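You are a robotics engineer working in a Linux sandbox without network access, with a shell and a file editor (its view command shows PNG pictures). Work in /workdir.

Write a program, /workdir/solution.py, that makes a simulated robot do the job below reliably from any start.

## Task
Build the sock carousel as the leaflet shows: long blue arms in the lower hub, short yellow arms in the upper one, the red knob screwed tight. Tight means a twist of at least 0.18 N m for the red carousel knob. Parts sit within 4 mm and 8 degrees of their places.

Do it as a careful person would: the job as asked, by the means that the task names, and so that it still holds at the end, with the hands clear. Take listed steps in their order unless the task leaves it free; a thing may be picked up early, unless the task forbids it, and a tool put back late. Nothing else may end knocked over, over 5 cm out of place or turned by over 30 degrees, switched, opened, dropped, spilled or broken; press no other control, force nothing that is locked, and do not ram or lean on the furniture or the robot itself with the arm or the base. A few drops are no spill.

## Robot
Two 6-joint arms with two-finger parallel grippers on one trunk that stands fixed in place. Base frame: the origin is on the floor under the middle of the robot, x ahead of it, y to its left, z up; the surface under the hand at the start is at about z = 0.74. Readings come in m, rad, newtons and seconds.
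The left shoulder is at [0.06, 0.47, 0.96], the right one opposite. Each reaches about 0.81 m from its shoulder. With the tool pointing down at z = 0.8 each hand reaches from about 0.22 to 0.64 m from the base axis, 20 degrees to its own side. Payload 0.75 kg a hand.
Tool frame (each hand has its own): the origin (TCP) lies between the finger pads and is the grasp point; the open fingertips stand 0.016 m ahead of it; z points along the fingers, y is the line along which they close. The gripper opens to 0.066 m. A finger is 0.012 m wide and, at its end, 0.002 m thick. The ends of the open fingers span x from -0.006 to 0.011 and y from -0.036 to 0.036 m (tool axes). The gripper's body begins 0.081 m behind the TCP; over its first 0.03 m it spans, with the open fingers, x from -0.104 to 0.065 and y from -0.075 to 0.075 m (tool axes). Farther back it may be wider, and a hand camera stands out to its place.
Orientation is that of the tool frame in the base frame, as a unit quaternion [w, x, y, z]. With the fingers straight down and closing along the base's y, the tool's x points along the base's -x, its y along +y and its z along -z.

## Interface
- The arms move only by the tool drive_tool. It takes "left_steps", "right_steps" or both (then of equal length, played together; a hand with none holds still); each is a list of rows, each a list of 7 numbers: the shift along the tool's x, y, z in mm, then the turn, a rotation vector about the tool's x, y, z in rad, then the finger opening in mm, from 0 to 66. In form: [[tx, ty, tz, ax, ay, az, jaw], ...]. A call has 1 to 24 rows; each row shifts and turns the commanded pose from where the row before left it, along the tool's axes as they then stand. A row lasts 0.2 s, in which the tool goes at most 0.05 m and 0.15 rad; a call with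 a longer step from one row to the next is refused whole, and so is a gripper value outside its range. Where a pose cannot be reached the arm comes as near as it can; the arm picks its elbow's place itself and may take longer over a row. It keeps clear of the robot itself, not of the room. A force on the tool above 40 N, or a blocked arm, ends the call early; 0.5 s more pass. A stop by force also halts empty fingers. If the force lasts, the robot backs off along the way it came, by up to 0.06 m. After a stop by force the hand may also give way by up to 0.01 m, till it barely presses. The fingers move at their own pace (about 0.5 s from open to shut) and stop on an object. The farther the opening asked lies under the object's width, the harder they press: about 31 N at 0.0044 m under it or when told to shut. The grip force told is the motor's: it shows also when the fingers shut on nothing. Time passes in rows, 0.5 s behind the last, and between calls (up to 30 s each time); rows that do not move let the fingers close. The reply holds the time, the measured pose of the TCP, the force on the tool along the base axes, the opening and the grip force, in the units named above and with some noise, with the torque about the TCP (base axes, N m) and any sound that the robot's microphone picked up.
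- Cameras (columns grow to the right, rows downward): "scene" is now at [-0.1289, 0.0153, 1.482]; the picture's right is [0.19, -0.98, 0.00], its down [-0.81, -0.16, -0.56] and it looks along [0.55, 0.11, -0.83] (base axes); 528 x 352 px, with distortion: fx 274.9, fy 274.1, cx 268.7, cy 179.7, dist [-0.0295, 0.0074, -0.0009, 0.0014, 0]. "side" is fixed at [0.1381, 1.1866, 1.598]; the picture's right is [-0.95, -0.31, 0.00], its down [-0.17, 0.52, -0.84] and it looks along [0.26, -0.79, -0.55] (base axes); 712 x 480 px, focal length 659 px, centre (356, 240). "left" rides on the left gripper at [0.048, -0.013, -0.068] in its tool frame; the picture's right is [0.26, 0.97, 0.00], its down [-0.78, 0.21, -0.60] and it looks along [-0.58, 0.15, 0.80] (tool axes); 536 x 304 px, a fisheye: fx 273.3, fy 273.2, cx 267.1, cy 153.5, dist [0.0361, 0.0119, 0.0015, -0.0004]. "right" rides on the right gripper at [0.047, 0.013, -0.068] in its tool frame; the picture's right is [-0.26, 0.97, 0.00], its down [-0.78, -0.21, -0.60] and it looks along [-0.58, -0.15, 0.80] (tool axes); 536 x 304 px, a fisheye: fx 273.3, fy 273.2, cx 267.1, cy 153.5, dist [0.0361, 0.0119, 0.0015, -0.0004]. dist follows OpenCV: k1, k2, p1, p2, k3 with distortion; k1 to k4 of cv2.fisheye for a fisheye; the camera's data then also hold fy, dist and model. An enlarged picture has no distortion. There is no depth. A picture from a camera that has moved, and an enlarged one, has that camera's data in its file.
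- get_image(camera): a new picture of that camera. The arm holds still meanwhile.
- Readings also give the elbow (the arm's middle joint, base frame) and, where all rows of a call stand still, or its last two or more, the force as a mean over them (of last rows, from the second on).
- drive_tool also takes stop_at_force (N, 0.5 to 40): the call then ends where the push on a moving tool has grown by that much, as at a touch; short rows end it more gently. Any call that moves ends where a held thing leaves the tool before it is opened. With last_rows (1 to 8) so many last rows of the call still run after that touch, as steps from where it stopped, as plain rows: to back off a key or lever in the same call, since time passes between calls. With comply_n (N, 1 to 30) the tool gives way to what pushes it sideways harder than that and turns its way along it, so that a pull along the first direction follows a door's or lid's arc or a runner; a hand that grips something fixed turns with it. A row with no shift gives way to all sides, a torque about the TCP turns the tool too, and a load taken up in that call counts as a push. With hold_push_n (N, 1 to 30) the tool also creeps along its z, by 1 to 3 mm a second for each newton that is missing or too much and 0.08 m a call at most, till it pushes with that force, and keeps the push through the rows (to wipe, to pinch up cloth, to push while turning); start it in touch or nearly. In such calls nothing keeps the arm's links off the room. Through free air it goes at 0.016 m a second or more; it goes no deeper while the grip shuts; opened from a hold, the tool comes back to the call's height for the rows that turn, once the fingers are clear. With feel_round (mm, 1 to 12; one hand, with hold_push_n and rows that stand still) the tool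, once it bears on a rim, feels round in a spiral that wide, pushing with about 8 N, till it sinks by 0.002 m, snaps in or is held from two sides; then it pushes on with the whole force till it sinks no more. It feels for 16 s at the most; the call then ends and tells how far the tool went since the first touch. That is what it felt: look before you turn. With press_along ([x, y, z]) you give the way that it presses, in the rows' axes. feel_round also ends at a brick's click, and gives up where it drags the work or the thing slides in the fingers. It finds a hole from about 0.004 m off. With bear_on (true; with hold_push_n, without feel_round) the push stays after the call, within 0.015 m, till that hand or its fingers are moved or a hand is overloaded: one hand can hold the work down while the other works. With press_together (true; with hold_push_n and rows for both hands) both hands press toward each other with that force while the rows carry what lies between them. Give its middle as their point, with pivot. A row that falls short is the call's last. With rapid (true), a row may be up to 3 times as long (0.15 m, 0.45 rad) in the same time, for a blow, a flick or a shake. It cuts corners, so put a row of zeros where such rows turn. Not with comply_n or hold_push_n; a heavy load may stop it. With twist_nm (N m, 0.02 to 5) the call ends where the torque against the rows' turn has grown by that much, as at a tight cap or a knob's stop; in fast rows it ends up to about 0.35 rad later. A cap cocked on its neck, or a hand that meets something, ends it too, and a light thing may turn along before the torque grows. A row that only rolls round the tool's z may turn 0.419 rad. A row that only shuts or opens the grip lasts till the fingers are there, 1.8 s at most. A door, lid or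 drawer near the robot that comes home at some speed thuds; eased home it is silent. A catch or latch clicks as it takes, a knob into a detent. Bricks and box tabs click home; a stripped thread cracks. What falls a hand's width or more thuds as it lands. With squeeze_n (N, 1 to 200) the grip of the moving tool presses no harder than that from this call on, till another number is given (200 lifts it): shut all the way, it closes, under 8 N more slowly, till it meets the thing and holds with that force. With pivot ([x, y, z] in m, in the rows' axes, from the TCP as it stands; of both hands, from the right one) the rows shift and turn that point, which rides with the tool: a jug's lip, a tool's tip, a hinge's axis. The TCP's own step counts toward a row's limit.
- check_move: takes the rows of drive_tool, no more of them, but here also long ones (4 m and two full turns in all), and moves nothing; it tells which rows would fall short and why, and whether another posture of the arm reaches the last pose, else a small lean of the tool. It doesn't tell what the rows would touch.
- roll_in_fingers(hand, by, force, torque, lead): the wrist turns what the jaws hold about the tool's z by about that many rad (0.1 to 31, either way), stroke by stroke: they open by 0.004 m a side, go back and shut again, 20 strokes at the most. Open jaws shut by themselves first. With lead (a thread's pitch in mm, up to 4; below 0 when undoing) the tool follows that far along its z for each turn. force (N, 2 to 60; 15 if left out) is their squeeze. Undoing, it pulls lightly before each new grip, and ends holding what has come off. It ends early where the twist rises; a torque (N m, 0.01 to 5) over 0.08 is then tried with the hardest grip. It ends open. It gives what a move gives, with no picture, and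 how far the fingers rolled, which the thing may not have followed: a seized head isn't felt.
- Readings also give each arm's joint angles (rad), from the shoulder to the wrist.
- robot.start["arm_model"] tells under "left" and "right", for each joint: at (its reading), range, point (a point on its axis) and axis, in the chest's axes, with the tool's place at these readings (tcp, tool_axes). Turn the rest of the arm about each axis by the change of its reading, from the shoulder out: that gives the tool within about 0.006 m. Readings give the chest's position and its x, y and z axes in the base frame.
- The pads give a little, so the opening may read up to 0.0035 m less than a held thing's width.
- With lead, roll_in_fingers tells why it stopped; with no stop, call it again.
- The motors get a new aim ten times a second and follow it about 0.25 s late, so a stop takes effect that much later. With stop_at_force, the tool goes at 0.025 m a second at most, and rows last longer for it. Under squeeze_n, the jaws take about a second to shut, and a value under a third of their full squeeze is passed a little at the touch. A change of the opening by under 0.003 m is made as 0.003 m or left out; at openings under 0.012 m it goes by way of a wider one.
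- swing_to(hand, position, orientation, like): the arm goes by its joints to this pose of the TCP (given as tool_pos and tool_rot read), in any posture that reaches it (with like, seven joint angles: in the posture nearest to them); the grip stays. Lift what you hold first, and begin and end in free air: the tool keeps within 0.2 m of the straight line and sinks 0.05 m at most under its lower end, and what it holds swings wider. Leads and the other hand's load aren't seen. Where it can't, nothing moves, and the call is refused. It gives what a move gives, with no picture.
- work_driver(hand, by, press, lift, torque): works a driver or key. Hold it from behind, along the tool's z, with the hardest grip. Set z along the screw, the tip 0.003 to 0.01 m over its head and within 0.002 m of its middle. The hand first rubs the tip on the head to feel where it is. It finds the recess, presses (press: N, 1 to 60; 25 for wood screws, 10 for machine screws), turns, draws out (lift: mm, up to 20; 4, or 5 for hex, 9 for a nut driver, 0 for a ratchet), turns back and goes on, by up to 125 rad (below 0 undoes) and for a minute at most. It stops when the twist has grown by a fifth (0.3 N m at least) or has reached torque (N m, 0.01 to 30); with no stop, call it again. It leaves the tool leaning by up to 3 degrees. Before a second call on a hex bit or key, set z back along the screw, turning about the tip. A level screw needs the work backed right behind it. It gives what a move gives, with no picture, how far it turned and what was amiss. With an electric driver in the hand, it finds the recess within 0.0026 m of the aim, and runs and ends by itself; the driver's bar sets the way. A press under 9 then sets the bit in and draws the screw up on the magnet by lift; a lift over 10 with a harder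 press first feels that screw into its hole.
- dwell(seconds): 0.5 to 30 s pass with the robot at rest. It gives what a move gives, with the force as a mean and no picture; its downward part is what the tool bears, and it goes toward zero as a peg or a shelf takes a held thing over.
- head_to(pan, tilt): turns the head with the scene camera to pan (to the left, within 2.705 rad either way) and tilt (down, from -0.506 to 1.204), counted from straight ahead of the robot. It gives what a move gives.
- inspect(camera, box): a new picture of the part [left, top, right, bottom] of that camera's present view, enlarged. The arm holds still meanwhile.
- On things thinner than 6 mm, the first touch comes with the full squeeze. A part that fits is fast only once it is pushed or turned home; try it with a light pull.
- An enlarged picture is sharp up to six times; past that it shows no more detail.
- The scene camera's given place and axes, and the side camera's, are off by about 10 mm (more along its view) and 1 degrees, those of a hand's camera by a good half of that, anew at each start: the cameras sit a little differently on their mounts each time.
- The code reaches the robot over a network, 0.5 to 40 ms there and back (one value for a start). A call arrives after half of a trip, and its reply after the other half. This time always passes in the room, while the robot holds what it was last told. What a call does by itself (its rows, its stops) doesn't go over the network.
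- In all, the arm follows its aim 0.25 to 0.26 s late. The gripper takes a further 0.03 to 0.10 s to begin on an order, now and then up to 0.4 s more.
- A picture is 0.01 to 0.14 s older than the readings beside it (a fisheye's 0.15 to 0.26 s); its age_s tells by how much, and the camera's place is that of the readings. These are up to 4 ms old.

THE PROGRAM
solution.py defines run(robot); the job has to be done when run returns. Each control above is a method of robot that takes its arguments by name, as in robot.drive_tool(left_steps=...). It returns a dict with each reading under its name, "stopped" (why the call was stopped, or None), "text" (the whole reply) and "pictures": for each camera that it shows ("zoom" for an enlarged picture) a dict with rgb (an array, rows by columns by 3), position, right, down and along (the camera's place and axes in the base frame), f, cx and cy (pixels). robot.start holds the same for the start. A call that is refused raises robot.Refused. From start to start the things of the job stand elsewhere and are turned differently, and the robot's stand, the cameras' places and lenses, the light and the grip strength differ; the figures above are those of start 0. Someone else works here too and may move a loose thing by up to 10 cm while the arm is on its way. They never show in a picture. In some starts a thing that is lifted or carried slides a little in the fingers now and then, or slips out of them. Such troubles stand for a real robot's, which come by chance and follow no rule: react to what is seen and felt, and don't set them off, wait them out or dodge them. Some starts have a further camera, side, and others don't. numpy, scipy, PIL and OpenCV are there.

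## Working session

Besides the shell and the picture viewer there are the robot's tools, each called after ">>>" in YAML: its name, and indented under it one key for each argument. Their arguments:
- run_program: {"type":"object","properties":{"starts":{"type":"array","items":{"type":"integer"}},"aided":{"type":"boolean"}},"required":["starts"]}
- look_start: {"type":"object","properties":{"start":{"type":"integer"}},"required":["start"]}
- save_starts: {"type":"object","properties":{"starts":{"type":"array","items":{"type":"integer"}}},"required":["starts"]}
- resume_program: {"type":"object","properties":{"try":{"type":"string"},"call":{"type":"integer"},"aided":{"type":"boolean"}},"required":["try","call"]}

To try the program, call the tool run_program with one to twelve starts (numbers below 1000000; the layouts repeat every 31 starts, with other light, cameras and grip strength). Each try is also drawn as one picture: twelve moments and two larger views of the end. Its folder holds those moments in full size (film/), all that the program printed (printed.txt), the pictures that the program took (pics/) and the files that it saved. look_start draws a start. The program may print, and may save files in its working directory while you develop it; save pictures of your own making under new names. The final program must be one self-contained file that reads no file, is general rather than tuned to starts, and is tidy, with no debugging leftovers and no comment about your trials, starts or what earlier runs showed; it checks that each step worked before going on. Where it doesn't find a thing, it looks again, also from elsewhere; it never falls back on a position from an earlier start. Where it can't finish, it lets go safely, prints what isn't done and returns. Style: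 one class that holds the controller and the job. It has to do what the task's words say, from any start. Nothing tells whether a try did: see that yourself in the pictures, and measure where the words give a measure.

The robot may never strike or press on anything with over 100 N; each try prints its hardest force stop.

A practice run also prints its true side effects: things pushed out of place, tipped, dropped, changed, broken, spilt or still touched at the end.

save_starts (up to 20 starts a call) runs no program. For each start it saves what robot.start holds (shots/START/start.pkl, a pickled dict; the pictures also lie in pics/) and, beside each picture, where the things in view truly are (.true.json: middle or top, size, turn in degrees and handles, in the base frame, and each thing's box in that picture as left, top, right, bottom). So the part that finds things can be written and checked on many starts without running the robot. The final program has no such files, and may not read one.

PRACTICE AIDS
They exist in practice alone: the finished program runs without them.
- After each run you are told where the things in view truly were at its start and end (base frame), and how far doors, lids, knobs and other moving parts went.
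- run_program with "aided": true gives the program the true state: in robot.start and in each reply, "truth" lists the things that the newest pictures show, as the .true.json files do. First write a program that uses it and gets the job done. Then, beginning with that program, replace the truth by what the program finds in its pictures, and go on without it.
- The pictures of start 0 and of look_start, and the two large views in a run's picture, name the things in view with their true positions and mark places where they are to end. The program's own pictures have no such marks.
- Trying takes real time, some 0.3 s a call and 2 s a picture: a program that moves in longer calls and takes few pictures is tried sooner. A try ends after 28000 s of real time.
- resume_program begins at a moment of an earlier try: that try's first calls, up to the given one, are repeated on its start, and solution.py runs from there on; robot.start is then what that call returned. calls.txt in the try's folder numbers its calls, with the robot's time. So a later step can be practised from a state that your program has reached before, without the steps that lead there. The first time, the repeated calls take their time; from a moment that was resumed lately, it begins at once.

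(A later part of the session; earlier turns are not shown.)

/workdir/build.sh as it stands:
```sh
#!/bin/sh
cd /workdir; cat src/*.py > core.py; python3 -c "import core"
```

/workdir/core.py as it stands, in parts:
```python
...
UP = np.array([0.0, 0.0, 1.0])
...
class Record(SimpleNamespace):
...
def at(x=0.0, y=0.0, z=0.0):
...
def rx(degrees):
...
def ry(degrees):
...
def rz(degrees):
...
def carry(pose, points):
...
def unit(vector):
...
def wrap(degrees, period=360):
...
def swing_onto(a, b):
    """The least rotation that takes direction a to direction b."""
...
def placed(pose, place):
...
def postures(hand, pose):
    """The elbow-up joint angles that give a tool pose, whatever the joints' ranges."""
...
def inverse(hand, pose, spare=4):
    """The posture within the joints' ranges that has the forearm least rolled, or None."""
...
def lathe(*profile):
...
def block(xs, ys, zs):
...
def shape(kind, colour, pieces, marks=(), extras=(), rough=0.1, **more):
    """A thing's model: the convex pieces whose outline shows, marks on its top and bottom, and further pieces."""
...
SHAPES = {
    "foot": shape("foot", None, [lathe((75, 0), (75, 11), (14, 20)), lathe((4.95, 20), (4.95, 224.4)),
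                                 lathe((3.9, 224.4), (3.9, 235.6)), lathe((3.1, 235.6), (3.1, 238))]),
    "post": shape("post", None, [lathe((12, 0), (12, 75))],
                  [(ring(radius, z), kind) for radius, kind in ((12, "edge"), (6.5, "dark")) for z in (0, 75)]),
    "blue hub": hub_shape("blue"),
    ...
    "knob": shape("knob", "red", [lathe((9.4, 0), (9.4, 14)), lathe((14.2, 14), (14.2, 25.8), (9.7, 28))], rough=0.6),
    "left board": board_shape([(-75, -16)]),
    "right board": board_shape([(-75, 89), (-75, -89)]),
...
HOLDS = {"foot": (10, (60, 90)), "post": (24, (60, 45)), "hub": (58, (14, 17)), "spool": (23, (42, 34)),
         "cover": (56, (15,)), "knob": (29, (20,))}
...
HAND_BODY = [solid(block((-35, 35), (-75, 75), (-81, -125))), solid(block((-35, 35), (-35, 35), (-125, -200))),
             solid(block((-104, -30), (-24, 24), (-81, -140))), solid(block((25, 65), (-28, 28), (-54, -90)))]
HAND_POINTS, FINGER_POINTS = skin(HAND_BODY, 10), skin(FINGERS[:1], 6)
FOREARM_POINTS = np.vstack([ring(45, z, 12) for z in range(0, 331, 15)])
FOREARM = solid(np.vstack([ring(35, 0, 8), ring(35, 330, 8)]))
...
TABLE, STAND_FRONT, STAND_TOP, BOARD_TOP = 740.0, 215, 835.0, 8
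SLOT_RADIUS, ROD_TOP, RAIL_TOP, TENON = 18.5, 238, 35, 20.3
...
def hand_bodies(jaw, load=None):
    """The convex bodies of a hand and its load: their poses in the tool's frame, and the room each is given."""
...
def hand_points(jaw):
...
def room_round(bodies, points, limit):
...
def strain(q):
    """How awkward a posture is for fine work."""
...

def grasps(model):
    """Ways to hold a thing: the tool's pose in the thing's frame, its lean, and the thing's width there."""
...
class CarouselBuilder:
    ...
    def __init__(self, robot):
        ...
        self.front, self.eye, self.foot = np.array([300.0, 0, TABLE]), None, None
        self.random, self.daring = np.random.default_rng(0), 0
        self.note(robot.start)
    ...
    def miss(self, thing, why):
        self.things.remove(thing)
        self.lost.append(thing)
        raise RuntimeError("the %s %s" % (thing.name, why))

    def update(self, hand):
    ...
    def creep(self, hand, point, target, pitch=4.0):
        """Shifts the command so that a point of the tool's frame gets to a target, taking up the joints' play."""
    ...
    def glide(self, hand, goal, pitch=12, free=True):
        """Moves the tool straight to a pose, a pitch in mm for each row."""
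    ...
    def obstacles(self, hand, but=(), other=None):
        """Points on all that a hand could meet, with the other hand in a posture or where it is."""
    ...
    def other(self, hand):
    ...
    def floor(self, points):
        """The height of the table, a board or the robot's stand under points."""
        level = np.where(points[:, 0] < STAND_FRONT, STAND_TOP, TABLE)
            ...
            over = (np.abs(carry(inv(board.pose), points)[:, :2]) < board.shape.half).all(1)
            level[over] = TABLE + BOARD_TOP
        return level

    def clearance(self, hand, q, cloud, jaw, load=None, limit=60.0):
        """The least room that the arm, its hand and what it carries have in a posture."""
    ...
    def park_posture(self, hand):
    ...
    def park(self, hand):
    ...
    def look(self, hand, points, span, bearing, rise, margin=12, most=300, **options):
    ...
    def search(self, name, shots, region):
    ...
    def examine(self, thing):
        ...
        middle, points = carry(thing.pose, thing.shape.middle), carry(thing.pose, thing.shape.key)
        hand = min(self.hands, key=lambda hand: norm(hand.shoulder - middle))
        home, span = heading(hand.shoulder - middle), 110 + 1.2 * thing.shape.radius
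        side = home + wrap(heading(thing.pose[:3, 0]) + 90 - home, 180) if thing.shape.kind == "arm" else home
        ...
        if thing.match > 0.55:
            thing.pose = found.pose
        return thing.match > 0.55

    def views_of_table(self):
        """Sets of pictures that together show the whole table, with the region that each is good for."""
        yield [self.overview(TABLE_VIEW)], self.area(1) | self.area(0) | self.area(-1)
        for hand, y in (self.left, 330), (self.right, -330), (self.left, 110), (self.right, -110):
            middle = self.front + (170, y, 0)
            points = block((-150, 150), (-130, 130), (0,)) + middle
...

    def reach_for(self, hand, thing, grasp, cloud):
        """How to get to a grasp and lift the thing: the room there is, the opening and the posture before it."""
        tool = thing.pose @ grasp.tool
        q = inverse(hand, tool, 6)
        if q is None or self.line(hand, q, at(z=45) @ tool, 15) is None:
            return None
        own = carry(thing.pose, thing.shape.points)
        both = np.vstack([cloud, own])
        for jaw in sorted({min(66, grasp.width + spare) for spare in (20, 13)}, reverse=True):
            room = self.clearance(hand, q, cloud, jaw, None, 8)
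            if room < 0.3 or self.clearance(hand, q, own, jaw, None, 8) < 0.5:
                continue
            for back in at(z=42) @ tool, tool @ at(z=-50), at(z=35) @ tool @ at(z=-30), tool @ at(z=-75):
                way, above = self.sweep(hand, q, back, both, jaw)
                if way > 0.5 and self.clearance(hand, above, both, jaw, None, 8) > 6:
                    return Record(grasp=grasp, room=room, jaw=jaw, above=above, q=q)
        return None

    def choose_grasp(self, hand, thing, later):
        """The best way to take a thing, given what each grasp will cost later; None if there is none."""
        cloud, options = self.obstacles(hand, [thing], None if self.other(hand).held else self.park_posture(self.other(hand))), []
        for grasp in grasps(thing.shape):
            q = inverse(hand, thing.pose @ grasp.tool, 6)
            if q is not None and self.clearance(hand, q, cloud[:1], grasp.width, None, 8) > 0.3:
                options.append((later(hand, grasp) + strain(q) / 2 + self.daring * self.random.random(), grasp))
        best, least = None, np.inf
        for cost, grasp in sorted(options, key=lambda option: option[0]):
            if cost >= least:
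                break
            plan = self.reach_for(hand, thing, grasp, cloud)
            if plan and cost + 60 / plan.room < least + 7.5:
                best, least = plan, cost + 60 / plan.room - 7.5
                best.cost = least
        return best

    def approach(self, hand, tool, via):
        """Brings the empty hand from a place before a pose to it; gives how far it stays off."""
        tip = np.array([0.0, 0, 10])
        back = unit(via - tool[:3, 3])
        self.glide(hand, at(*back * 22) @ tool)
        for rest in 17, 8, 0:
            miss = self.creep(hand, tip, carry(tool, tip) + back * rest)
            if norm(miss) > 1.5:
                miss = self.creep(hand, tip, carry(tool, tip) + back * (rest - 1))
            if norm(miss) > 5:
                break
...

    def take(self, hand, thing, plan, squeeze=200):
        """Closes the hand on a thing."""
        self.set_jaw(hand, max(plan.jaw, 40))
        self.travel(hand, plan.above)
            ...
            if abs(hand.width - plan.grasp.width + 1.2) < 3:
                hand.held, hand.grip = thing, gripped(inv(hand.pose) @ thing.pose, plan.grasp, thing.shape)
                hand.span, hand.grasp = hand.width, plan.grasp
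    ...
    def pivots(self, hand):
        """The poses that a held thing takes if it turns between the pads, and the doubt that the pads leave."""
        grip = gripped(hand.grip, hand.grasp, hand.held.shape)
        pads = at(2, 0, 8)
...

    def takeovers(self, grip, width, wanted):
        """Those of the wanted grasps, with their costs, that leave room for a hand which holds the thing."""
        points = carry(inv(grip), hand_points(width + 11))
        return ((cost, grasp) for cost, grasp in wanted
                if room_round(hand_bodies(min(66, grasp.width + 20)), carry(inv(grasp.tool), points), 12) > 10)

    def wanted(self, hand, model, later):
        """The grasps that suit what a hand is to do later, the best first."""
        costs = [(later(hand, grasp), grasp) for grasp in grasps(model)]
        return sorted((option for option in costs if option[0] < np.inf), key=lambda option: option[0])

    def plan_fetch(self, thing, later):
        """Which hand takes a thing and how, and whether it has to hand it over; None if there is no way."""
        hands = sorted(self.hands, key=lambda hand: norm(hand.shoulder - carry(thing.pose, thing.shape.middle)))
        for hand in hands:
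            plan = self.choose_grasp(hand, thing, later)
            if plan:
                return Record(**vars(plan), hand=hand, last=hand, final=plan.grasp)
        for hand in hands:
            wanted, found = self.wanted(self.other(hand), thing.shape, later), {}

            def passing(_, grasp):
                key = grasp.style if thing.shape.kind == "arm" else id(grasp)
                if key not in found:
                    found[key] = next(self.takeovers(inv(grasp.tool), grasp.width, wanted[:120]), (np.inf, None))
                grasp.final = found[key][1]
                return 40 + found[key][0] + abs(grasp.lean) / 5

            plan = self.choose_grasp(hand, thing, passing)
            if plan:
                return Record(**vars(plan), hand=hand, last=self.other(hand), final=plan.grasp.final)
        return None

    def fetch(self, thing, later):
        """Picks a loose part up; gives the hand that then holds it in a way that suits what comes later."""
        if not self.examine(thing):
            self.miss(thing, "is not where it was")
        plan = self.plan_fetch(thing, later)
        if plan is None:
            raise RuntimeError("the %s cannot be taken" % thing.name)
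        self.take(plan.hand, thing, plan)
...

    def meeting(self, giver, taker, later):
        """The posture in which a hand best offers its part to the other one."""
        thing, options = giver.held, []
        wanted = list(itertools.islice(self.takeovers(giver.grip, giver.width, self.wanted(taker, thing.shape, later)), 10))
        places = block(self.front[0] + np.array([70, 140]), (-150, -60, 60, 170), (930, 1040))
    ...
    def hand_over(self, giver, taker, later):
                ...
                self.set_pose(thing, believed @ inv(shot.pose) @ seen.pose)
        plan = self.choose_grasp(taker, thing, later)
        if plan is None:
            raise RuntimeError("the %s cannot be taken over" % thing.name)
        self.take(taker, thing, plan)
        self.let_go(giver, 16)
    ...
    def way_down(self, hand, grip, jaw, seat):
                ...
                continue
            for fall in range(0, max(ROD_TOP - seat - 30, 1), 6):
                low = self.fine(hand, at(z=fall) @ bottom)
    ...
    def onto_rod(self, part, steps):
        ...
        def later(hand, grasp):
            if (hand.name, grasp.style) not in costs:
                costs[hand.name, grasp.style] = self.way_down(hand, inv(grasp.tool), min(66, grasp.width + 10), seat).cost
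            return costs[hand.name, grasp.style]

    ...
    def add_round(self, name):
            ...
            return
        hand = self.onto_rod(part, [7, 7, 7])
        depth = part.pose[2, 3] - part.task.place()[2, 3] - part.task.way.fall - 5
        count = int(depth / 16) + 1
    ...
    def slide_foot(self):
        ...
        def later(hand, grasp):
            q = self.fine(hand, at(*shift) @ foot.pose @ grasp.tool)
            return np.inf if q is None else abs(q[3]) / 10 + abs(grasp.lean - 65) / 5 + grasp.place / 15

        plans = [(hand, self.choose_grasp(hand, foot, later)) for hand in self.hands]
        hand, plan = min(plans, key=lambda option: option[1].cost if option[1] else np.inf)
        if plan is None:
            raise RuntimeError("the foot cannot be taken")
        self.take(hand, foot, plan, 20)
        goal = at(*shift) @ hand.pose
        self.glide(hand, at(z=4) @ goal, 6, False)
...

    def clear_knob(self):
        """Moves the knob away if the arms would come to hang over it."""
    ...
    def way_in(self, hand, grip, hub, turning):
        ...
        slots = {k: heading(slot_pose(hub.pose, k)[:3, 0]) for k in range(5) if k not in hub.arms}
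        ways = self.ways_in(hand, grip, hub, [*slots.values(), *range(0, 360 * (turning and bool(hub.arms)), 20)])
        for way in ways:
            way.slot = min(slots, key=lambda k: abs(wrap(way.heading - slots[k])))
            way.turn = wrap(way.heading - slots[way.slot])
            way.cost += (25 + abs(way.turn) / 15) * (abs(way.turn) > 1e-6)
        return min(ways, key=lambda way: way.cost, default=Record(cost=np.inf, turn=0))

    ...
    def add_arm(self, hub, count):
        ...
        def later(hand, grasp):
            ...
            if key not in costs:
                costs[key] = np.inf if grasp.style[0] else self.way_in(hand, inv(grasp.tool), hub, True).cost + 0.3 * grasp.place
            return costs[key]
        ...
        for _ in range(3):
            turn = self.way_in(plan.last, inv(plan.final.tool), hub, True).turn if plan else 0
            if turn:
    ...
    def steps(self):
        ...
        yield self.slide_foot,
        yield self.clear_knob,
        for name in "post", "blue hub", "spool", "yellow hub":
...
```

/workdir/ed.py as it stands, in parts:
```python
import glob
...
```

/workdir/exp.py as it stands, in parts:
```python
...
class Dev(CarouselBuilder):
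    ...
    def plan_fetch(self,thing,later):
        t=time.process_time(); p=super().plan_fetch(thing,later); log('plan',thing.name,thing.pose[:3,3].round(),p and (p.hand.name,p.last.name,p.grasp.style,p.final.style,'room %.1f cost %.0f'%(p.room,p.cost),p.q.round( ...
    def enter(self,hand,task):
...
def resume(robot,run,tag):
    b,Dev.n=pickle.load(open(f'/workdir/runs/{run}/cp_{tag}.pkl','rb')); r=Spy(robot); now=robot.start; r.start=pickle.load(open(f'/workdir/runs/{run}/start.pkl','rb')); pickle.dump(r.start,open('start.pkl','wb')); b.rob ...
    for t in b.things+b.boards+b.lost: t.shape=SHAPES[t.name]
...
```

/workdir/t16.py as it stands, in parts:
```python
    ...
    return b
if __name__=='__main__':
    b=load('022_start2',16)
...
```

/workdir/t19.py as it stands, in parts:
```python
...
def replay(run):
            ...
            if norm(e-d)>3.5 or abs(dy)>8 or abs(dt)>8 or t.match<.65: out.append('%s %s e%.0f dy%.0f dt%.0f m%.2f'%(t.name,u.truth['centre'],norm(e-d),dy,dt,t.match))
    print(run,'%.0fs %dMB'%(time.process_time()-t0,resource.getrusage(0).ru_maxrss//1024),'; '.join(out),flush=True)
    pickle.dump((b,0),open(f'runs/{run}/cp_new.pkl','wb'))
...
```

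```bash
cd /workdir; python3 - <<'E'
from ed import *
sub("range(0, max(ROD_TOP - seat - 30, 1), 6)","range(0, max(ROD_TOP - seat - 19, 1), 6)")
sub("""        hand = self.onto_rod(part, [7, 7, 7])
""","""        hand = self.onto_rod(part, [7, 7, 7][:2 + (name != "cover")])
        self.park(self.other(hand))
""")
E
./build.sh; cat tru.py; python3 t16.py; ./stub.sh "go(robot,'022_start2',16)"; python3 -c "
import tru
for t in tru.things(3): print(t)"
```

```text
import pickle, numpy as np, json, glob
def things(s):
    th={}
    for f in glob.glob(f'/workdir/shots/{s}/pics/*.true.json'):
        for t in json.load(open(f))['things']:
            th[(t['name'],tuple(t['centre']))]=t
    return [th[k] for k in sorted(th)]
def start(s): return pickle.load(open(f'/workdir/shots/{s}/start.pkl','rb'))
[388.58  77.8  737.91] [304.    32.93 740.  ]
[ 446.35 -363.21  744.73] 1.1331601123354407
left (15, -65) 22 0 0
left (15, -30) 8 0 0
left (15, -15) 13 0 0
left (15, 0) 28 0 0
left (15, 15) 13 0 0
left (15, 25) 8 0 0
left (15, 32) 8 0 0
left (15, 40) 8 0 0
left (15, 50) 17 0 0
left (15, 62) 23 0 0
left (15, 70) 23 0 0
left (15, 80) inf 0 0
left (15, 90) inf 0 0
right (15, -65) 20 12 0
right (15, -30) 21 23 0
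right (15, -15) inf 23 1
right (15, 0) inf 23 23
right (15, 15) inf 22 0
right (15, 25) inf 21 0
right (15, 32) 14 21 0
right (15, 40) 7 21 0
right (15, 50) 11 21 0
right (15, 62) 29 17 0
right (15, 70) 31 15 0
right (15, 80) inf 13 0
right (15, 90) inf 8 0
import sys; sys.path.insert(0,'/workdir')
from exp import *
def run(robot): go(robot,'022_start2',16)
{'name': 'blue hub', 'centre': [0.443, 0.526, 0.758], 'size': [0.058, 0.057, 0.024], 'yaw': -95.0, 'tilt': 12, 'foot_top_z': [0.737, 0.778], 'box': [460, 168, 497, 210]}
{'name': 'carousel foot', 'centre': [0.528, 0.114, 0.859], 'size': [0.15, 0.15, 0.238], 'yaw': 55.0, 'tilt': 0, 'foot_top_z': [0.74, 0.978], 'box': [96, 86, 257, 337]}
{'name': 'long blue peg arm', 'centre': [0.428, 0.376, 0.759], 'size': [0.128, 0.008, 0.032], 'yaw': -116.0, 'tilt': 3, 'foot_top_z': [0.74, 0.778], 'box': [389, 111, 443, 191]}
{'name': 'long blue peg arm', 'centre': [0.578, 0.274, 0.764], 'size': [0.128, 0.008, 0.032], 'yaw': 159.0, 'tilt': 0, 'foot_top_z': [0.748, 0.78], 'box': [267, 184, 337, 248]}
{'name': 'long blue peg arm', 'centre': [0.608, 0.522, 0.762], 'size': [0.128, 0.008, 0.032], 'yaw': -110.0, 'tilt': 7, 'foot_top_z': [0.738, 0.785], 'box': [405, 243, 437, 277]}
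{'name': 'long blue peg arm', 'centre': [0.626, 0.338, 0.768], 'size': [0.128, 0.008, 0.032], 'yaw': -5.0, 'tilt': 0, 'foot_top_z': [0.752, 0.784], 'box': [302, 217, 352, 278]}
{'name': 'long blue peg arm', 'centre': [0.63, 0.378, 0.768], 'size': [0.128, 0.008, 0.032], 'yaw': -5.0, 'tilt': 0, 'foot_top_z': [0.752, 0.784], 'box': [321, 242, 360, 284]}
{'name': 'short yellow peg arm', 'centre': [0.432, -0.088, 0.748], 'size': [0.094, 0.008, 0.032], 'yaw': -92.0, 'tilt': 105, 'foot_top_z': [0.74, 0.756], 'box': [33, -4, 107, 63]}
{'name': 'short yellow peg arm', 'centre': [0.542, -0.318, 0.763], 'size': [0.094, 0.008, 0.032], 'yaw': 92.0, 'tilt': 13, 'foot_top_z': [0.738, 0.789], 'box': [-58, 58, -16, 95]}
{'name': 'short yellow peg arm', 'centre': [0.577, -0.353, 0.75], 'size': [0.094, 0.008, 0.032], 'yaw': 46.0, 'tilt': 95, 'foot_top_z': [0.74, 0.76], 'box': [-57, 54, -20, 118]}
{'name': 'short yellow peg arm', 'centre': [0.623, -0.212, 0.768], 'size': [0.094, 0.008, 0.032], 'yaw': 4.0, 'tilt': 0, 'foot_top_z': [0.752, 0.784], 'box': [-10, 108, 8, 132]}
{'name': 'short yellow peg arm', 'centre': [0.626, -0.252, 0.768], 'size': [0.094, 0.008, 0.032], 'yaw': 4.0, 'tilt': 0, 'foot_top_z': [0.752, 0.784], 'box': [-25, 103, -4, 132]}
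{'name': 'teal hub cover', 'centre': [0.418, -0.327, 0.753], 'size': [0.056, 0.053, 0.026], 'yaw': -11.0, 'tilt': 0, 'foot_top_z': [0.74, 0.766], 'box': [-48, -25, -22, 22]}
{'name': 'white carousel post', 'centre': [0.706, 0.482, 0.785], 'size': [0.024, 0.023, 0.075], 'yaw': 121.0, 'tilt': 0, 'foot_top_z': [0.748, 0.823]}
{'name': 'white flanged spool', 'centre': [0.404, -0.241, 0.768], 'size': [0.054, 0.051, 0.056], 'yaw': -10.0, 'tilt': 0, 'foot_top_z': [0.74, 0.796], 'box': [-50, -36, 13, 32]}
{'name': 'yellow hub', 'centre': [0.505, -0.2, 0.76], 'size': [0.058, 0.057, 0.024], 'yaw': 0.0, 'tilt': 0, 'foot_top_z': [0.748, 0.772], 'box': [-18, 42, 27, 94]}
```

```bash
cd /workdir; cp -r src old/src_025; python3 - <<'E'
from ed import *
cut('def grasps(model):',None,'''def arm_grasps(end):
    """Ways to hold an arm across its bar, or edgewise by a peg; a skewed one squares up as the jaws shut."""
    found = []

    def add(x, z, side, lean, turn, offsets, width, skews):
        square = at(x, 0, z) @ side @ ry(180 + lean) @ rz(turn)
        for offset, skew in itertools.product(offsets, skews):
            found.append(Record(tool=at(x, 0, z) @ rx(skew) @ at(-x, 0, -z) @ square @ at(*offset), width=width,
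                                grip=inv(square @ at(*offsets[0])), middle=np.array([x, 0, z]), across=square[:3, 1],
                                style=(x, z, lean, turn, side.tobytes()), cost=abs(skew) + abs(offset[1]) / 2 + 5 * (z < 0)))

    for x, lean, turn in itertools.product((14, 22, 30, 38, 46, 54, 63, 72, 85, 100), range(-60, 61, 15), (0, 180)):
        add(x, 4.7, rx(0), lean, turn, [(-2, 0, -11), (-2, 0, -5)], 7.5, (0, -20, 20, -35, 35))
    for lean, turn, roll in itertools.product(range(-45, 46, 15), (0, 180), (90, -90, 180)):
        back = 16 - (2.5 - 6.5 * abs(np.sin(np.radians(lean)))) / np.cos(np.radians(lean))
        offsets = [(-2.5, shift, -back) for shift in (0, -4, 4)]
        for x in 22, 29, 63, 97:
            add(x, 4.7, rx(roll), lean, turn, offsets, 7.5 if roll == 180 else 9.5, (0, -20, 20))
        for x, width in ((0, 10.9), (46, 9), (80, 9)) if roll != 180 else ():
            add(x, -11, rx(roll) @ rz(90), lean, turn, offsets[:1], width, (0,))
    return [grasp for grasp in found if grasp.middle[0] < end - 6]


def round_grasps(kind):
    """Ways to hold a round part across its axis; the steepest leans are for one that lies upside down."""
    (width, heights), found = HOLDS[kind], []
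    leans = (0, 15, 25, 32, 40, 50, 62, 70, 80, 90, 115, 140, 165, 180, -15, -30, -65)
    for height, lean, back, bearing in itertools.product(heights, leans, (6, 11), range(0, 360, 15)):
        tool = at(z=height) @ rz(bearing) @ ry(180 - lean) @ at(-2, 0, -back - 2 * (kind == "knob"))
        found.append(Record(tool=tool, width=width, grip=inv(tool), middle=height * UP, across=None,
                            style=(height, lean, back), cost=back - 6))
    return found


@functools.cache
def grasps(name):
    """Ways to hold a thing: the tool's pose in the thing's frame, and the thing's middle and width between the pads."""
    model = SHAPES[name]
    return arm_grasps(model.end) if model.kind == "arm" else round_grasps(model.kind)


def gripped(relative, grasp):
    """A thing's pose in the tool's frame once the jaws have centred it and squared it up."""
    across = unit(relative[1, :3] * (1, 1, 0)) if grasp.across is None else grasp.across
    square = swing_onto(relative[:3, :3] @ across, np.array([0, 1, 0])) @ placed(relative, 0)
    return at(*carry(relative, grasp.middle) * (1, 0, 1)) @ square @ at(*-grasp.middle)
''')
sub('''    "left board": board_shape''','''    "canopy": shape("canopy", None, [lathe((156, 96), (156, 129)), lathe((107, 176), (107, 209))]),
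    "left board": board_shape''')
sub("self.random, self.daring = np.random.default_rng(0), 0","self.random, self.daring, self.sag = np.random.default_rng(0), 0, 0")
sub('''        """The height of the table, a board or the robot's stand under points."""''','''        """The height of the table, a board or the robot's stand under points, less the sag at the last close look."""''')
sub('''            level[over] = TABLE + BOARD_TOP
        return level''','''            level[over] = TABLE + BOARD_TOP
        return level + self.sag''')
sub('''        self.things.remove(thing)
        found = self.search(thing.name, shots, norm''','''        self.things.remove(thing)
        self.sag = 0
        found = self.search(thing.name, shots, norm''')
sub('''            thing.pose = found.pose
        return thing.match > 0.55''','''            thing.pose = found.pose
            self.rest_floor(thing)
        return thing.match > 0.55

    def rest_floor(self, thing):
        """Lowers the floor to a thing that is seen a little below it."""
        self.sag, points = 0, carry(thing.pose, thing.shape.points)
        self.sag = np.clip((points[:, 2] - self.floor(points)).min(), -5, 0)''')
cut("    def reach_for(self","    def approach(self",'''    def reach_for(self, hand, thing, grasp, cloud):
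        """How to get to a grasp and lift the thing: the room there is, the opening and the posture before it."""
        tool = thing.pose @ grasp.tool
        q = inverse(hand, tool, 6)
        if q is None or self.clearance(hand, q, cloud, grasp.width + 5, None, 8) < 0.3:
            return None
        own = carry(thing.pose, thing.shape.points)
        both = np.vstack([cloud, own])
        for jaw in sorted({min(66, grasp.width + spare) for spare in (20, 13)}, reverse=True):
            room = min(self.clearance(hand, q, cloud, gape, None, 8) for gape in (jaw, grasp.width + 5, grasp.width))
            if room < 0.3 or self.clearance(hand, q, own, jaw, None, 8) < 0.5:
                continue
            if self.sweep(hand, q, at(z=45) @ tool, cloud, grasp.width)[0] < 0.3:
                return None
            for back in at(z=42) @ tool, tool @ at(z=-50), at(z=35) @ tool @ at(z=-30), tool @ at(z=-75):
                way, above = self.sweep(hand, q, back, both, jaw)
                if way > 0.3 and self.clearance(hand, above, both, jaw, None, 8) > 6:
                    return Record(hand=hand, grasp=grasp, room=room, jaw=jaw, above=above, q=q)
        return None

    def choose_grasp(self, hand, thing, later):
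        """The best way to take a thing, given what each grasp will cost later; None if there is none."""
        other, choice = self.other(hand), grasps(thing.name)
        cloud = self.obstacles(hand, [thing], other.q if other.held else self.park_posture(other))
        tools = thing.pose @ np.array([grasp.tool for grasp in choice])
        ends = (tools @ np.c_[LOW_CORNERS, np.ones(len(LOW_CORNERS))].T).transpose(0, 2, 1)[..., :3].reshape(-1, 3)
        clear = (ends[:, 2] > self.floor(ends)).reshape(len(choice), -1).all(1)
        options = []
        for k in np.flatnonzero(clear & (norm(tools[:, :3, 3] - hand.shoulder, axis=1) < 800)):
            q = inverse(hand, tools[k], 6)
            if q is not None:
                cost = choice[k].cost + later(hand, choice[k]) + strain(q) / 2
                options.append((cost + self.daring * self.random.random(), choice[k]))
        best, least = None, np.inf
        for cost, grasp in sorted(options, key=lambda option: option[0]):
            if cost >= least:
                break
            plan = self.reach_for(hand, thing, grasp, cloud)
            if plan and cost + 60 / (plan.room + 1) - 60 / 9 < least:
                best, least = plan, cost + 60 / (plan.room + 1) - 60 / 9
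                best.cost = least
        return best

''')
sub("FOREARM_POINTS = np","LOW_CORNERS = np.vstack([block((-4, 9), (-10, 10), (16,)), *(piece.corners for piece in HAND_BODY)])\nFOREARM_POINTS = np")
sub('''            if norm(miss) > 1.5:
                miss = self.creep(hand, tip, carry(tool, tip) + back * (rest - 1))
''','''            for _ in range(1 if rest else 3):
                if norm(miss) > 1.5:
                    miss = self.creep(hand, tip, carry(tool, tip) + back * (rest - 1))
''')
sub('''    def take(self, hand, thing, plan, squeeze=200):
        """Closes the hand on a thing."""
''','''    def take(self, thing, plan, squeeze=200):
        """Closes a hand on a thing."""
        hand = plan.hand
''')
sub("gripped(inv(hand.pose) @ thing.pose, plan.grasp, thing.shape)","gripped(inv(hand.pose) @ thing.pose, plan.grasp)")
sub("gripped(hand.grip, hand.grasp, hand.held.shape)","gripped(hand.grip, hand.grasp)")
cut("    def takeovers(self","    def meeting(self",'''    def takeovers(self, grip, width, wanted):
        """Those of the wanted grasps, with their costs, that leave room for a hand which holds the thing."""
        points = carry(inv(grip), hand_points(min(66, width + 11)))
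        return ((cost, grasp) for cost, grasp in wanted
                if room_round(hand_bodies(min(66, grasp.width + 20)), carry(grasp.grip, points), 12) > 10)

    def wanted(self, hand, thing, later):
        """The plain grasps that suit what a hand is to do later, the best first."""
        costs = [(later(hand, grasp), grasp) for grasp in grasps(thing.name) if not grasp.cost]
        return sorted((option for option in costs if option[0] < np.inf), key=lambda option: option[0])

    def nearest_first(self, thing):
        return sorted(self.hands, key=lambda hand: norm(hand.shoulder - carry(thing.pose, thing.shape.middle)))

    def plan_take(self, thing, later=lambda hand, grasp: 0):
        """How the nearer hand, or else the other one, takes a thing; None if neither can."""
        return next(filter(None, (self.choose_grasp(hand, thing, later) for hand in self.nearest_first(thing))), None)

    def plan_fetch(self, thing, later):
        """Which hand takes a thing and how, and which one has it in the end and how; None if there is no way."""
        plan = self.plan_take(thing, later)
        if plan:
            return Record(**vars(plan), last=plan.hand, final=plan.grasp)
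        wanted = functools.cache(lambda hand: self.wanted(self.other(hand), thing, later))
        found = {}

        def takeover(hand, grasp):
            if (hand, grasp.style) not in found:
                found[hand, grasp.style] = next(self.takeovers(grasp.grip, grasp.width, wanted(hand)[:150]), (np.inf, None))
            return found[hand, grasp.style]

        plan = self.plan_take(thing, lambda hand, grasp: takeover(hand, grasp)[0])
        return plan and Record(**vars(plan), last=self.other(plan.hand), final=takeover(plan.hand, plan.grasp)[1])

    def pick_up(self, thing, plan):
        if plan is None:
            raise RuntimeError("the %s cannot be taken" % thing.name)
        self.take(thing, plan)
        self.glide(plan.hand, at(z=45) @ plan.hand.pose, free=False)
        self.sag = 0
        self.measure_grip(plan.hand)
        return plan.hand

    def fetch(self, thing, later):
        """Picks a loose part up; gives the hand that then holds it in a way that suits what comes later."""
        for _ in range(2):
            self.examine_or_miss(thing)
            plan = self.plan_fetch(thing, later)
            if plan:
                self.pick_up(thing, plan)
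                if plan.last is not plan.hand:
                    self.hand_over(plan.hand, plan.last, later)
                return plan.last
            self.put_down(self.pick_up(thing, self.plan_take(thing)))
        raise RuntimeError("the %s cannot be taken the right way" % thing.name)

    def examine_or_miss(self, thing):
        if not self.examine(thing):
            self.miss(thing, "is not where it was")

''')
sub("self.wanted(taker, thing.shape, later)","self.wanted(taker, thing, later)")
sub("self.take(taker, thing, plan)","self.take(thing, plan)")
sub("        plan = self.choose_grasp(taker, thing, later)\n","        plan = self.choose_grasp(taker, thing, lambda hand, grasp: later(hand, grasp) + 10 * grasp.cost)\n")
sub('''        hand = min(self.hands, key=lambda hand: norm(hand.shoulder - middle))
''','''        hand = self.nearest_first(thing)[0]
''')
sub('''self.way_down(hand, inv(grasp.tool), min(66, grasp.width + 10), seat).cost
            return costs[hand.name, grasp.style]''','''self.way_down(hand, grasp.grip, min(66, grasp.width + 10), seat).cost
            return np.inf if part.name == "knob" and grasp.style[1] else costs[hand.name, grasp.style]''')
sub("abs(grasp.lean - 65) / 5 + grasp.place / 15","abs(grasp.style[1] - 65) / 5 + grasp.middle[2] / 15")
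sub('''        plans = [(hand, self.choose_grasp(hand, foot, later)) for hand in self.hands]
        hand, plan = min(plans, key=lambda option: option[1].cost if option[1] else np.inf)
        if plan is None:
            raise RuntimeError("the foot cannot be taken")
        self.take(hand, foot, plan, 20)
''','''        plans = filter(None, (self.choose_grasp(hand, foot, later) for hand in self.hands))
        plan = min(plans, key=lambda plan: plan.cost, default=None)
        if plan is None:
            raise RuntimeError("the foot cannot be taken")
        self.take(foot, plan, 20)
        hand = plan.hand
''')
cut("    def clear_knob(self):",None,'''    def shaded(self, part):
        """Whether a part could not be taken once the arms hang round the rod."""
        self.things.append(Record(name="canopy", shape=SHAPES["canopy"], pose=self.foot.pose))
        plan = self.plan_take(part)
        self.things.pop()
        return plan is None or norm((carry(part.pose, part.shape.points) - self.foot.pose[:3, 3])[:, :2], axis=1).min() < 160

    def make_room(self):
        """Moves those parts away that are needed late and would then be under the arms."""
        for part in self.loose(self.right) + [self.thing("knob")]:
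            if norm((carry(part.pose, part.shape.middle) - self.foot.pose[:3, 3])[:2]) < 260 and self.shaded(part):
                if self.plan_take(part):
                    self.examine_or_miss(part)
                    self.put_down(self.pick_up(part, self.plan_take(part)))
''')
sub("yield self.clear_knob,","yield self.make_room,")
sub("costs[key] = np.inf if grasp.style[0] else self.way_in(hand, inv(grasp.tool), hub, True).cost + 0.3 * grasp.place",
    "upright = abs(grasp.across[1]) > 0.9 and grasp.grip[2, 2] < 0\n                costs[key] = self.way_in(hand, grasp.grip, hub, True).cost + 0.3 * grasp.middle[0] if upright else np.inf")
sub("inv(plan.final.tool)","plan.final.grip")
E
./build.sh; grep -n "\.place\b\|\.lean" core.py
```

```text
1216:                                         weight=inv(np.linalg.cholesky(covariance)), place=thing.place))
1220:        places = list({id(sighting.place): sighting.place for sighting in self.sightings}.values())
1237:                miss = sighting.weight @ gap(self.camera(hand, sighting.read) @ relative, sighting.place.pose)
1240:                index = np.r_[first[id(hand)] + np.arange(12), first[id(sighting.place)] + np.arange(6)]
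1254:        hub.place, turns, misses = Record(pose=hub.pose, flat=False), range(0, 72, 9), 0
1257:            seen = Record(shape=hub.shape, pose=hub.pose, place=hub.place)
1260:                    hub.place.pose, turns = seen.pose, (0,)
1263:                hub.pose = hub.place.pose
1347:        foot.place = Record(pose=foot.pose, flat=True)
1355:            foot.pose = foot.place.pose
1358:            mark.pose = mark.place.pose
1849:        base, place, arm = task.base, task.place(), part.shape.kind == "arm"
1866:        base, viewer, place = task.base, self.other(task.hand), task.place()
1935:        depth = part.pose[2, 3] - part.task.place()[2, 3] - part.task.way.fall - 5
1939:        part.pose = part.task.place()
1956:        knob.pose = knob.task.place()
```

```bash
cd /workdir; python3 - <<'E'
from ed import *
sub("grip=inv(square @ at(*offsets[0]))","grip=inv(square @ at(*offset))")
E
./build.sh
cat > dry.py <<'E'
"kinematic dry run of the whole job from a surveyed state"
from t16 import *
import exp,dev,resource
out=[]
def say(*a): out.append(' '.join(str(x) for x in a)); V and print(*a,flush=True)
V=os.environ.get('V')
core.print=lambda *a: say('PRINT',*a,[f.name for f in traceback.extract_tb(sys.exc_info()[2]) if f.filename.endswith('core.py')][1:] if sys.exc_info()[0] else '')
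class Refused(Exception): pass
class Dry(CarouselBuilder):
    swings=0
    def put(self,hand,q): hand.read=q-hand.offset; hand.aim=q; self.update(hand)
    def swing(self,hand,q): self.put(hand,q); self.swings+=1
    def follow(self,hand,path,free=True): self.put(hand,path[-1])
    def shift(self,hand,v,pitch=4):
        o=postures(hand,at(*v)@hand.pose)
        if not o: raise RuntimeError('shift out of reach')
        self.put(hand,min(o,key=lambda q:np.abs(q-hand.q).max()))
    def creep(self,hand,point,target,pitch=4): self.shift(hand,target-carry(hand.pose,point)); return np.zeros(3)
    def set_jaw(self,hand,o,squeeze=200): hand.jaw=o; hand.width=o or getattr(self,'w',0); self.w=0
    def take(self,thing,plan,*a):
        g=plan.grasp; V and say('  take',thing.name,plan.hand.name,g.style[:4],'extra',g.cost,'room %.1f cost %.0f'%(plan.room,plan.cost),plan.q.round())
        if g.cost>5: say('awk',thing.name,g.style[:4],g.cost)
        self.gw=g.width-1; super().take(thing,plan,*a)
    def approach(self,hand,tool,via): r=super().approach(hand,tool,via); self.w=self.gw; return r
    def relax(self,hand): pass
    def rest(self): pass
    def glance(self,*a): pass
    def measure_grip(self,*a): pass
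    def find_foot(self,*a): pass
    def snap(self,hand,*a): return Record(pose=hand.pose@hand.mount,screens=[])
    def overview(self,*a): return Record(pose=self.eye,screens=[])
    def search(self,name,shots,region): return Record(match=1,pose=self.ex.pose)
    def examine(self,t): self.ex=t; return super().examine(t)
    def observe(self,*a): return True
    def height_of(self,part,task,shot): part.pose=task.place(); return 0
    def find_turn(self,hand,hub): self.set_jaw(hand,66)
    def turn_hub(self,hub,turn): say('turn%s%.0f'%(hub.name[0],turn)); super().turn_hub(hub,turn)
    def hand_over(self,g,t,later):
        say('HO',g.held.name); look=self.look; self.look=lambda *a,**k: look(*a,**k) and None
        try: super().hand_over(g,t,later)
        finally: del self.look
    def put_down(self,hand): t=hand.held; super().put_down(hand); t.pose=at(z=3)@t.pose; say('PUT',t.name,t.pose[:3,3].round())
    def screw_knob(self): h=self.onto_rod(self.thing('knob'),[]); self.let_go(h)
def dry(run,tag):
    b=load(run,tag); b.__class__=Dry; b.robot=Record(Refused=Refused); b.sag=0; out.clear(); t0=time.process_time(); T=[]
    try:
        for k,step in enumerate(b.steps()):
            if k<=(0 if tag=='new' else int(tag)): continue
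            t=time.process_time(); V and say('STEP',k); b.persist(*step); T.append(round(time.process_time()-t))
    except Exception as e: say('FAILED at',k,e if isinstance(e,RuntimeError) else traceback.format_exc()); pickle.dump((b,0),open(f'runs/{run}/cp_dry.pkl','wb'))
    print(run,'%.0fs %dMB'%(time.process_time()-t0,resource.getrusage(0).ru_maxrss//1024),T,'swings',b.swings,'' if V else '; '.join(out),flush=True)
if __name__=='__main__':
    for r in sys.argv[1:]: r,_,tag=r.partition(':'); dry(r,tag or 'new')
E
export OMP_NUM_THREADS=1 OPENBLAS_NUM_THREADS=1
(timeout 560 python3 dry.py 022_start{0,2,5,18,20,25} > v/d1.txt 2>&1 &  timeout 560 python3 dry.py 024_start{32,34,37,39,40,41} > v/d2.txt 2>&1; wait); cat v/d1.txt v/d2.txt | cut -c1-1200
```

```text
022_start0 112s 138MB [4, 8, 15, 11, 3, 2, 8, 3, 11, 3, 4, 3, 8, 3, 4, 12, 5, 0, 3] swings 288 PUT spool [ 456. -520.  740.]; PUT knob [456. 520. 740.]; PRINT Setback: no free way for the left hand. ['add_arm', 'insert', 'enter', 'travel']; PUT blue arm [427. 450. 771.]; turnb-116; turnb-0; awk yellow arm (38, 4.7, 15, 180) 20.0; awk yellow arm (63, 4.7, -15, 0) 22.0; HO yellow arm; turny66; turny-0; turny72; turny-0; HO yellow arm; turny-8
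022_start2 124s 138MB [3, 4, 13, 9, 4, 3, 6, 2, 10, 3, 4, 15, 10, 9, 16, 4, 5, 0, 3] swings 265 PUT knob [454. 540. 740.]; HO blue hub; turny55; awk yellow arm (38, 4.7, 15, 0) 20.0; turny92; turny-0; HO yellow arm; turny124; turny0; turny-13
022_start5 169s 138MB [3, 7, 11, 8, 2, 4, 2, 4, 7, 3, 3, 2, 30, 26, 23, 18, 3, 0] swings 319 PUT spool [ 464. -480.  740.]; turnb-124; turnb-0; PUT yellow arm [ 423. -480.  763.]; turny-71; PUT yellow arm [ 423. -480.  763.]; turny-72; PUT yellow arm [ 423. -480.  763.]; turny-72; PUT yellow arm [ 423. -480.  763.]; turny-72; turny-8; PUT knob [464. 460. 748.]; PUT knob [464. 460. 748.]; PRINT Setback: the knob cannot be taken the right way. ['onto_rod', 'fetch']; PUT knob [464. 460. 748.]; PUT knob [464. 460. 748.]; PRINT Setback: the knob cannot be taken the right way. ['onto_rod', 'fetch']; PUT knob [464. 460. 748.]; PUT knob [464. 460. 748.]; PRINT Setback: the knob cannot be taken the right way. ['onto_rod', 'fetch']; PUT knob [464. 460. 748.]; PUT knob [464. 460. 748.]; PRINT Setback: the knob cannot be taken the right way. ['onto_rod', 'fetch']; FAILED at 19 too many setbacks
024_start32 184s 134MB [3, 2, 8, 8, 2, 4, 3, 3, 10, 3, 3, 29, 27, 25, 20, 16, 5, 0] swings 299 turnb50; turnb0; turnb72; turnb0; HO blue arm; turnb-128; HO yellow arm; HO yellow arm; PUT yellow arm [ 432. -481.  763.]; PUT yellow arm [ 427. -460.  763.]; turny-34; PUT yellow arm [ 427. -460.  763.]; turny-72; turny-20; PUT knob [468. 480. 748.]; PUT knob [468. 480. 748.]; PRINT Setback: the knob cannot be taken the right way. ['onto_rod', 'fetch']; PUT knob [468. 480. 748.]; PUT knob [468. 480. 748.]; PRINT Setback: the knob cannot be taken the right way. ['onto_rod', 'fetch']; PUT knob [468. 480. 748.]; PUT knob [468. 480. 748.]; PRINT Setback: the knob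 cannot be taken the right way. ['onto_rod', 'fetch']; PUT knob [468. 480. 748.]; PUT knob [468. 480. 748.]; PRINT Setback: the knob cannot be taken the right way. ['onto_rod', 'fetch']; FAILED at 19 too many setbacks
024_start34 137s 134MB [3, 5, 8, 7, 2, 5, 2, 10, 5, 2, 3, 11, 13, 17, 13, 14, 4, 0] swings 289 PUT yellow arm [ 425. -487.  744.]; turnb161; HO yellow arm; HO yellow arm; HO yellow arm; PUT yellow arm [ 425. -480.  763.]; turny-170; turny-8; PUT knob [466. 460. 748.]; PUT knob [466. 460. 748.]; PRINT Setback: the knob cannot be taken the right way. ['onto_rod', 'fetch']; PUT knob [466. 460. 748.]; PUT knob [466. 460. 748.]; PRINT Setback: the knob cannot be taken the right way. ['onto_rod', 'fetch']; PUT knob [466. 460. 748.]; PUT knob [466. 460. 748.]; PRINT Setback: the knob cannot be taken the right way. ['onto_rod', 'fetch']; PUT knob [466. 460. 748.]; PUT knob [466. 460. 748.]; PRINT Setback: the knob cannot be taken the right way. ['onto_rod', 'fetch']; FAILED at 19 too many setbacks
024_start37 170s 134MB [3, 6, 7, 6, 3, 4, 3, 3, 10, 3, 4, 13, 29, 21, 34, 4, 5, 0] swings 327 PUT knob [468. 520. 740.]; turnb47; turnb112; turnb-168; turnb-0; HO blue arm; HO yellow arm; PUT yellow arm [ 504. -459.  763.]; HO yellow arm; PUT yellow arm [ 504. -459.  763.]; turny36; PRINT Setback: no free slot is within reach. ['add_arm', 'insert']; PUT yellow arm [ 427. -500.  763.]; HO yellow arm; turny64; turny0; turny20; PUT knob [468. 460. 740.]; PUT knob [468. 460. 740.]; PRINT Setback: the knob cannot be taken the right way. ['onto_rod', 'fetch']; PUT knob [468. 460. 740.]; PUT knob [468. 460. 740.]; PRINT Setback: the knob cannot be taken the right way. ['onto_rod', 'fetch']; PUT knob [468. 460. 740.]; PUT knob [468. 460. 740.]; PRINT Setback: the knob cannot be taken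 the right way. ['onto_rod', 'fetch']; PUT knob [468. 460. 740.]; PUT knob [468. 460. 740.]; PRINT Setback: the knob cannot be taken the right way. ['onto_rod', 'fetch']; FAILED at 19 too many setbacks
```

```bash
cd /workdir; cat > t20.py <<'E'
from dry import *
for run in '022_start5','024_start32','024_start34','024_start37':
    b0=load(run,'new'); b=load(run,'dry'); print(run,'front',b.front,'foot',b0.foot.pose[:3,3].round(),'->',b.foot.pose[:3,3].round(),[norm((b.foot.pose[:3,3]-h.shoulder)[:2]).round() for h in b.hands],[x.pose[:3,3].round() for x in b.boards])
    h=b.left; g=[g for g in grasps('knob') if g.style==(20,0,6)][0]
    print([np.round(postures(h,placed(rz(0),b.foot.pose[:3,3]+z*UP)@g.tool)[:1]) for z in (263,225)],h.low,h.high)
    for t in b0.things:
        if norm((t.pose-b0.foot.pose)[:2,3])<260: print('   ',t.name,carry(t.pose,t.shape.middle).round())
E
python3 t20.py
```

```text
022_start5 front [354.    52.27 740.  ] foot [573.  80. 740.] -> [436.  92. 740.] [np.float64(533.0), np.float64(676.0)] [array([541., 378., 737.]), array([ 566., -230.,  739.])]
[array([[-45.,  55.,  17.,   0., 108., -45.]]), array([[-45.,  51.,  32.,   0.,  98., -45.]])] [-175.01  -92.78   16.   -174.97 -105.03 -175.06] [174.99  81.22 166.79 175.03 125.97 174.94]
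    foot [573.  80. 859.]
    knob [480. 303. 758.]
    blue arm [465. 245. 760.]
    blue arm [592. 271. 761.]
    spool [393. -59. 766.]
024_start32 front [358.    59.65 740.  ] foot [512.  85. 740.] -> [440.  52. 740.] [np.float64(565.0), np.float64(646.0)] [array([563., 371., 739.]), array([ 562., -233.,  739.])]
[array([], dtype=float64), array([], dtype=float64)] [-175.01  -92.79   16.   -174.96 -105.03 -175.04] [174.99  81.21 166.8  175.04 125.97 174.96]
    foot [511.  84. 859.]
    knob [495. 247. 760.]
    blue arm [403. 280. 754.]
    blue arm [622. 331. 766.]
    yellow arm [ 603. -151.  766.]
024_start34 front [356.    83.53 740.  ] foot [528. 113. 739.] -> [438.  92. 740.] [np.float64(535.0), np.float64(677.0)] [array([569., 381., 738.]), array([ 582., -210.,  737.])]
[array([[-45.,  56.,  15.,   0., 109., -45.]]), array([[-45.,  51.,  31.,   0.,  98., -45.]])] [-175.01  -92.76   16.   -174.96 -105.02 -175.05] [174.99  81.24 166.77 175.04 125.98 174.95]
    foot [528. 113. 858.]
    knob [488. 301. 761.]
    blue arm [577. 272. 762.]
    blue arm [624. 335. 766.]
    yellow arm [431. -83. 747.]
024_start37 front [358.    16.88 740.  ] foot [484.   0. 740.] -> [440.  44. 740.] [np.float64(571.0), np.float64(639.0)] [array([566., 318., 739.]), array([ 561., -290.,  738.])]
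[array([], dtype=float64), array([], dtype=float64)] [-175.01  -92.78   16.   -174.96 -105.04 -175.06] [174.99  81.22 166.78 175.04 125.96 174.94]
    foot [484.  -0. 859.]
    knob [498. 179. 754.]
    blue arm [624. 235. 767.]
    spool [ 407. -184.  768.]
    yellow arm [ 592. -154.  748.]
```

```bash
cd /workdir; python3 - <<'E'
from ed import *
sub('''            way.cost += (25 + abs(way.turn) / 15) * (abs(way.turn) > 1e-6)
''','''            way.turn *= abs(way.turn) > 3
            way.cost += (25 + abs(way.turn) / 15) * bool(way.turn)
''')
sub('''        ways = self.ways_in(hand, grip, hub, [*slots.values(), *range(0, 360 * (turning and bool(hub.arms)), 20)])
''','''        others = [bearing for bearing in range(0, 360, 20) if min(abs(wrap(bearing - slot)) for slot in slots.values()) > 6]
        ways = self.ways_in(hand, grip, hub, [*slots.values(), *(others if turning and hub.arms else ())])
''')
E
sed -i 's/b.robot=r; b.note(now)/b.robot=r; b.sag=0; b.note(now)/' exp.py
./build.sh; timeout 300 python3 dry.py 022_start2:16; ./stub.sh "go(robot,'022_start2',16)"
```

```text
022_start2 11s 139MB [7, 0, 4] swings 30 turny-11
import sys; sys.path.insert(0,'/workdir')
from exp import *
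def run(robot): go(robot,'022_start2',16)
```

>>> resume_program:
  try: "022_start2"
  call: 1528

```text
start 2: the program ran to its end; ended at 2373 s after 504 calls; force stops 0; side effects: sa long on the floor; sa short on the floor; picture: runs/025_start2/film.png
truly, at the start (base frame, m): carousel foot middle [0.487, -0.034, 0.859], turned 88.0 degrees; blue hub middle [0.361, 0.418, 0.757], turned 67.0 degrees; long blue peg arm middle [0.554, 0.457, 0.759], turned 170.0 degrees; long blue peg arm middle [0.568, 0.365, 0.768], turned 0.0 degrees; long blue peg arm middle [0.568, 0.325, 0.768], turned 0.0 degrees; long blue peg arm middle [0.568, 0.285, 0.768], turned 0.0 degrees; long blue peg arm middle [0.572, 0.205, 0.763], turned -139.0 degrees; yellow hub middle [0.445, -0.292, 0.76], turned -87.0 degrees; short yellow peg arm middle [0.556, -0.206, 0.768], turned 3.0 degrees; short yellow peg arm middle [0.559, -0.246, 0.768], turned 3.0 degrees; short yellow peg arm middle [0.561, -0.286, 0.768], turned 3.0 degrees; short yellow peg arm middle [0.563, -0.326, 0.768], turned 3.0 degrees; short yellow peg arm middle [0.565, -0.366, 0.768], turned 3.0 degrees; white carousel post middle [0.336, 0.315, 0.777], turned 128.0 degrees; white flanged spool middle [0.352, -0.161, 0.768], turned -35.0 degrees; teal hub cover middle [0.446, -0.365, 0.761], turned 86.0 degrees
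truly, at the end (base frame, m): carousel foot middle [0.389, 0.076, 0.859], turned 89.0 degrees; blue hub middle [0.39, 0.076, 0.847], turned 66.0 degrees; long blue peg arm middle [0.133, 0.118, 0.05], turned -40.0 degrees; long blue peg arm middle [0.328, 0.077, 0.815], turned 176.0 degrees; long blue peg arm middle [0.243, 0.37, 0.004], turned 53.0 degrees; long blue peg arm middle [0.358, 0.246, 0.756], turned -80.0 degrees; long blue peg arm middle [0.364, 0.156, 0.751], turned 16.0 degrees; yellow hub middle [0.389, 0.076, 0.928], turned 45.0 degrees; short yellow peg arm middle [0.353, 0.206, 0.752], turned -44.0 degrees; short yellow peg arm middle [0.431, 0.118, 0.933], turned 45.0 degrees; short yellow peg arm middle [0.324, -0.027, 0.756], turned 60.0 degrees; short yellow peg arm middle [0.291, -0.234, 0.004], turned 131.0 degrees; short yellow peg arm middle [0.379, 0.017, 0.932], turned -99.0 degrees; white carousel post middle [0.389, 0.076, 0.798], turned 164.0 degrees; white flanged spool middle [0.389, 0.076, 0.888], turned -82.0 degrees; teal hub cover middle [0.389, 0.076, 0.953], turned 27.0 degrees
```

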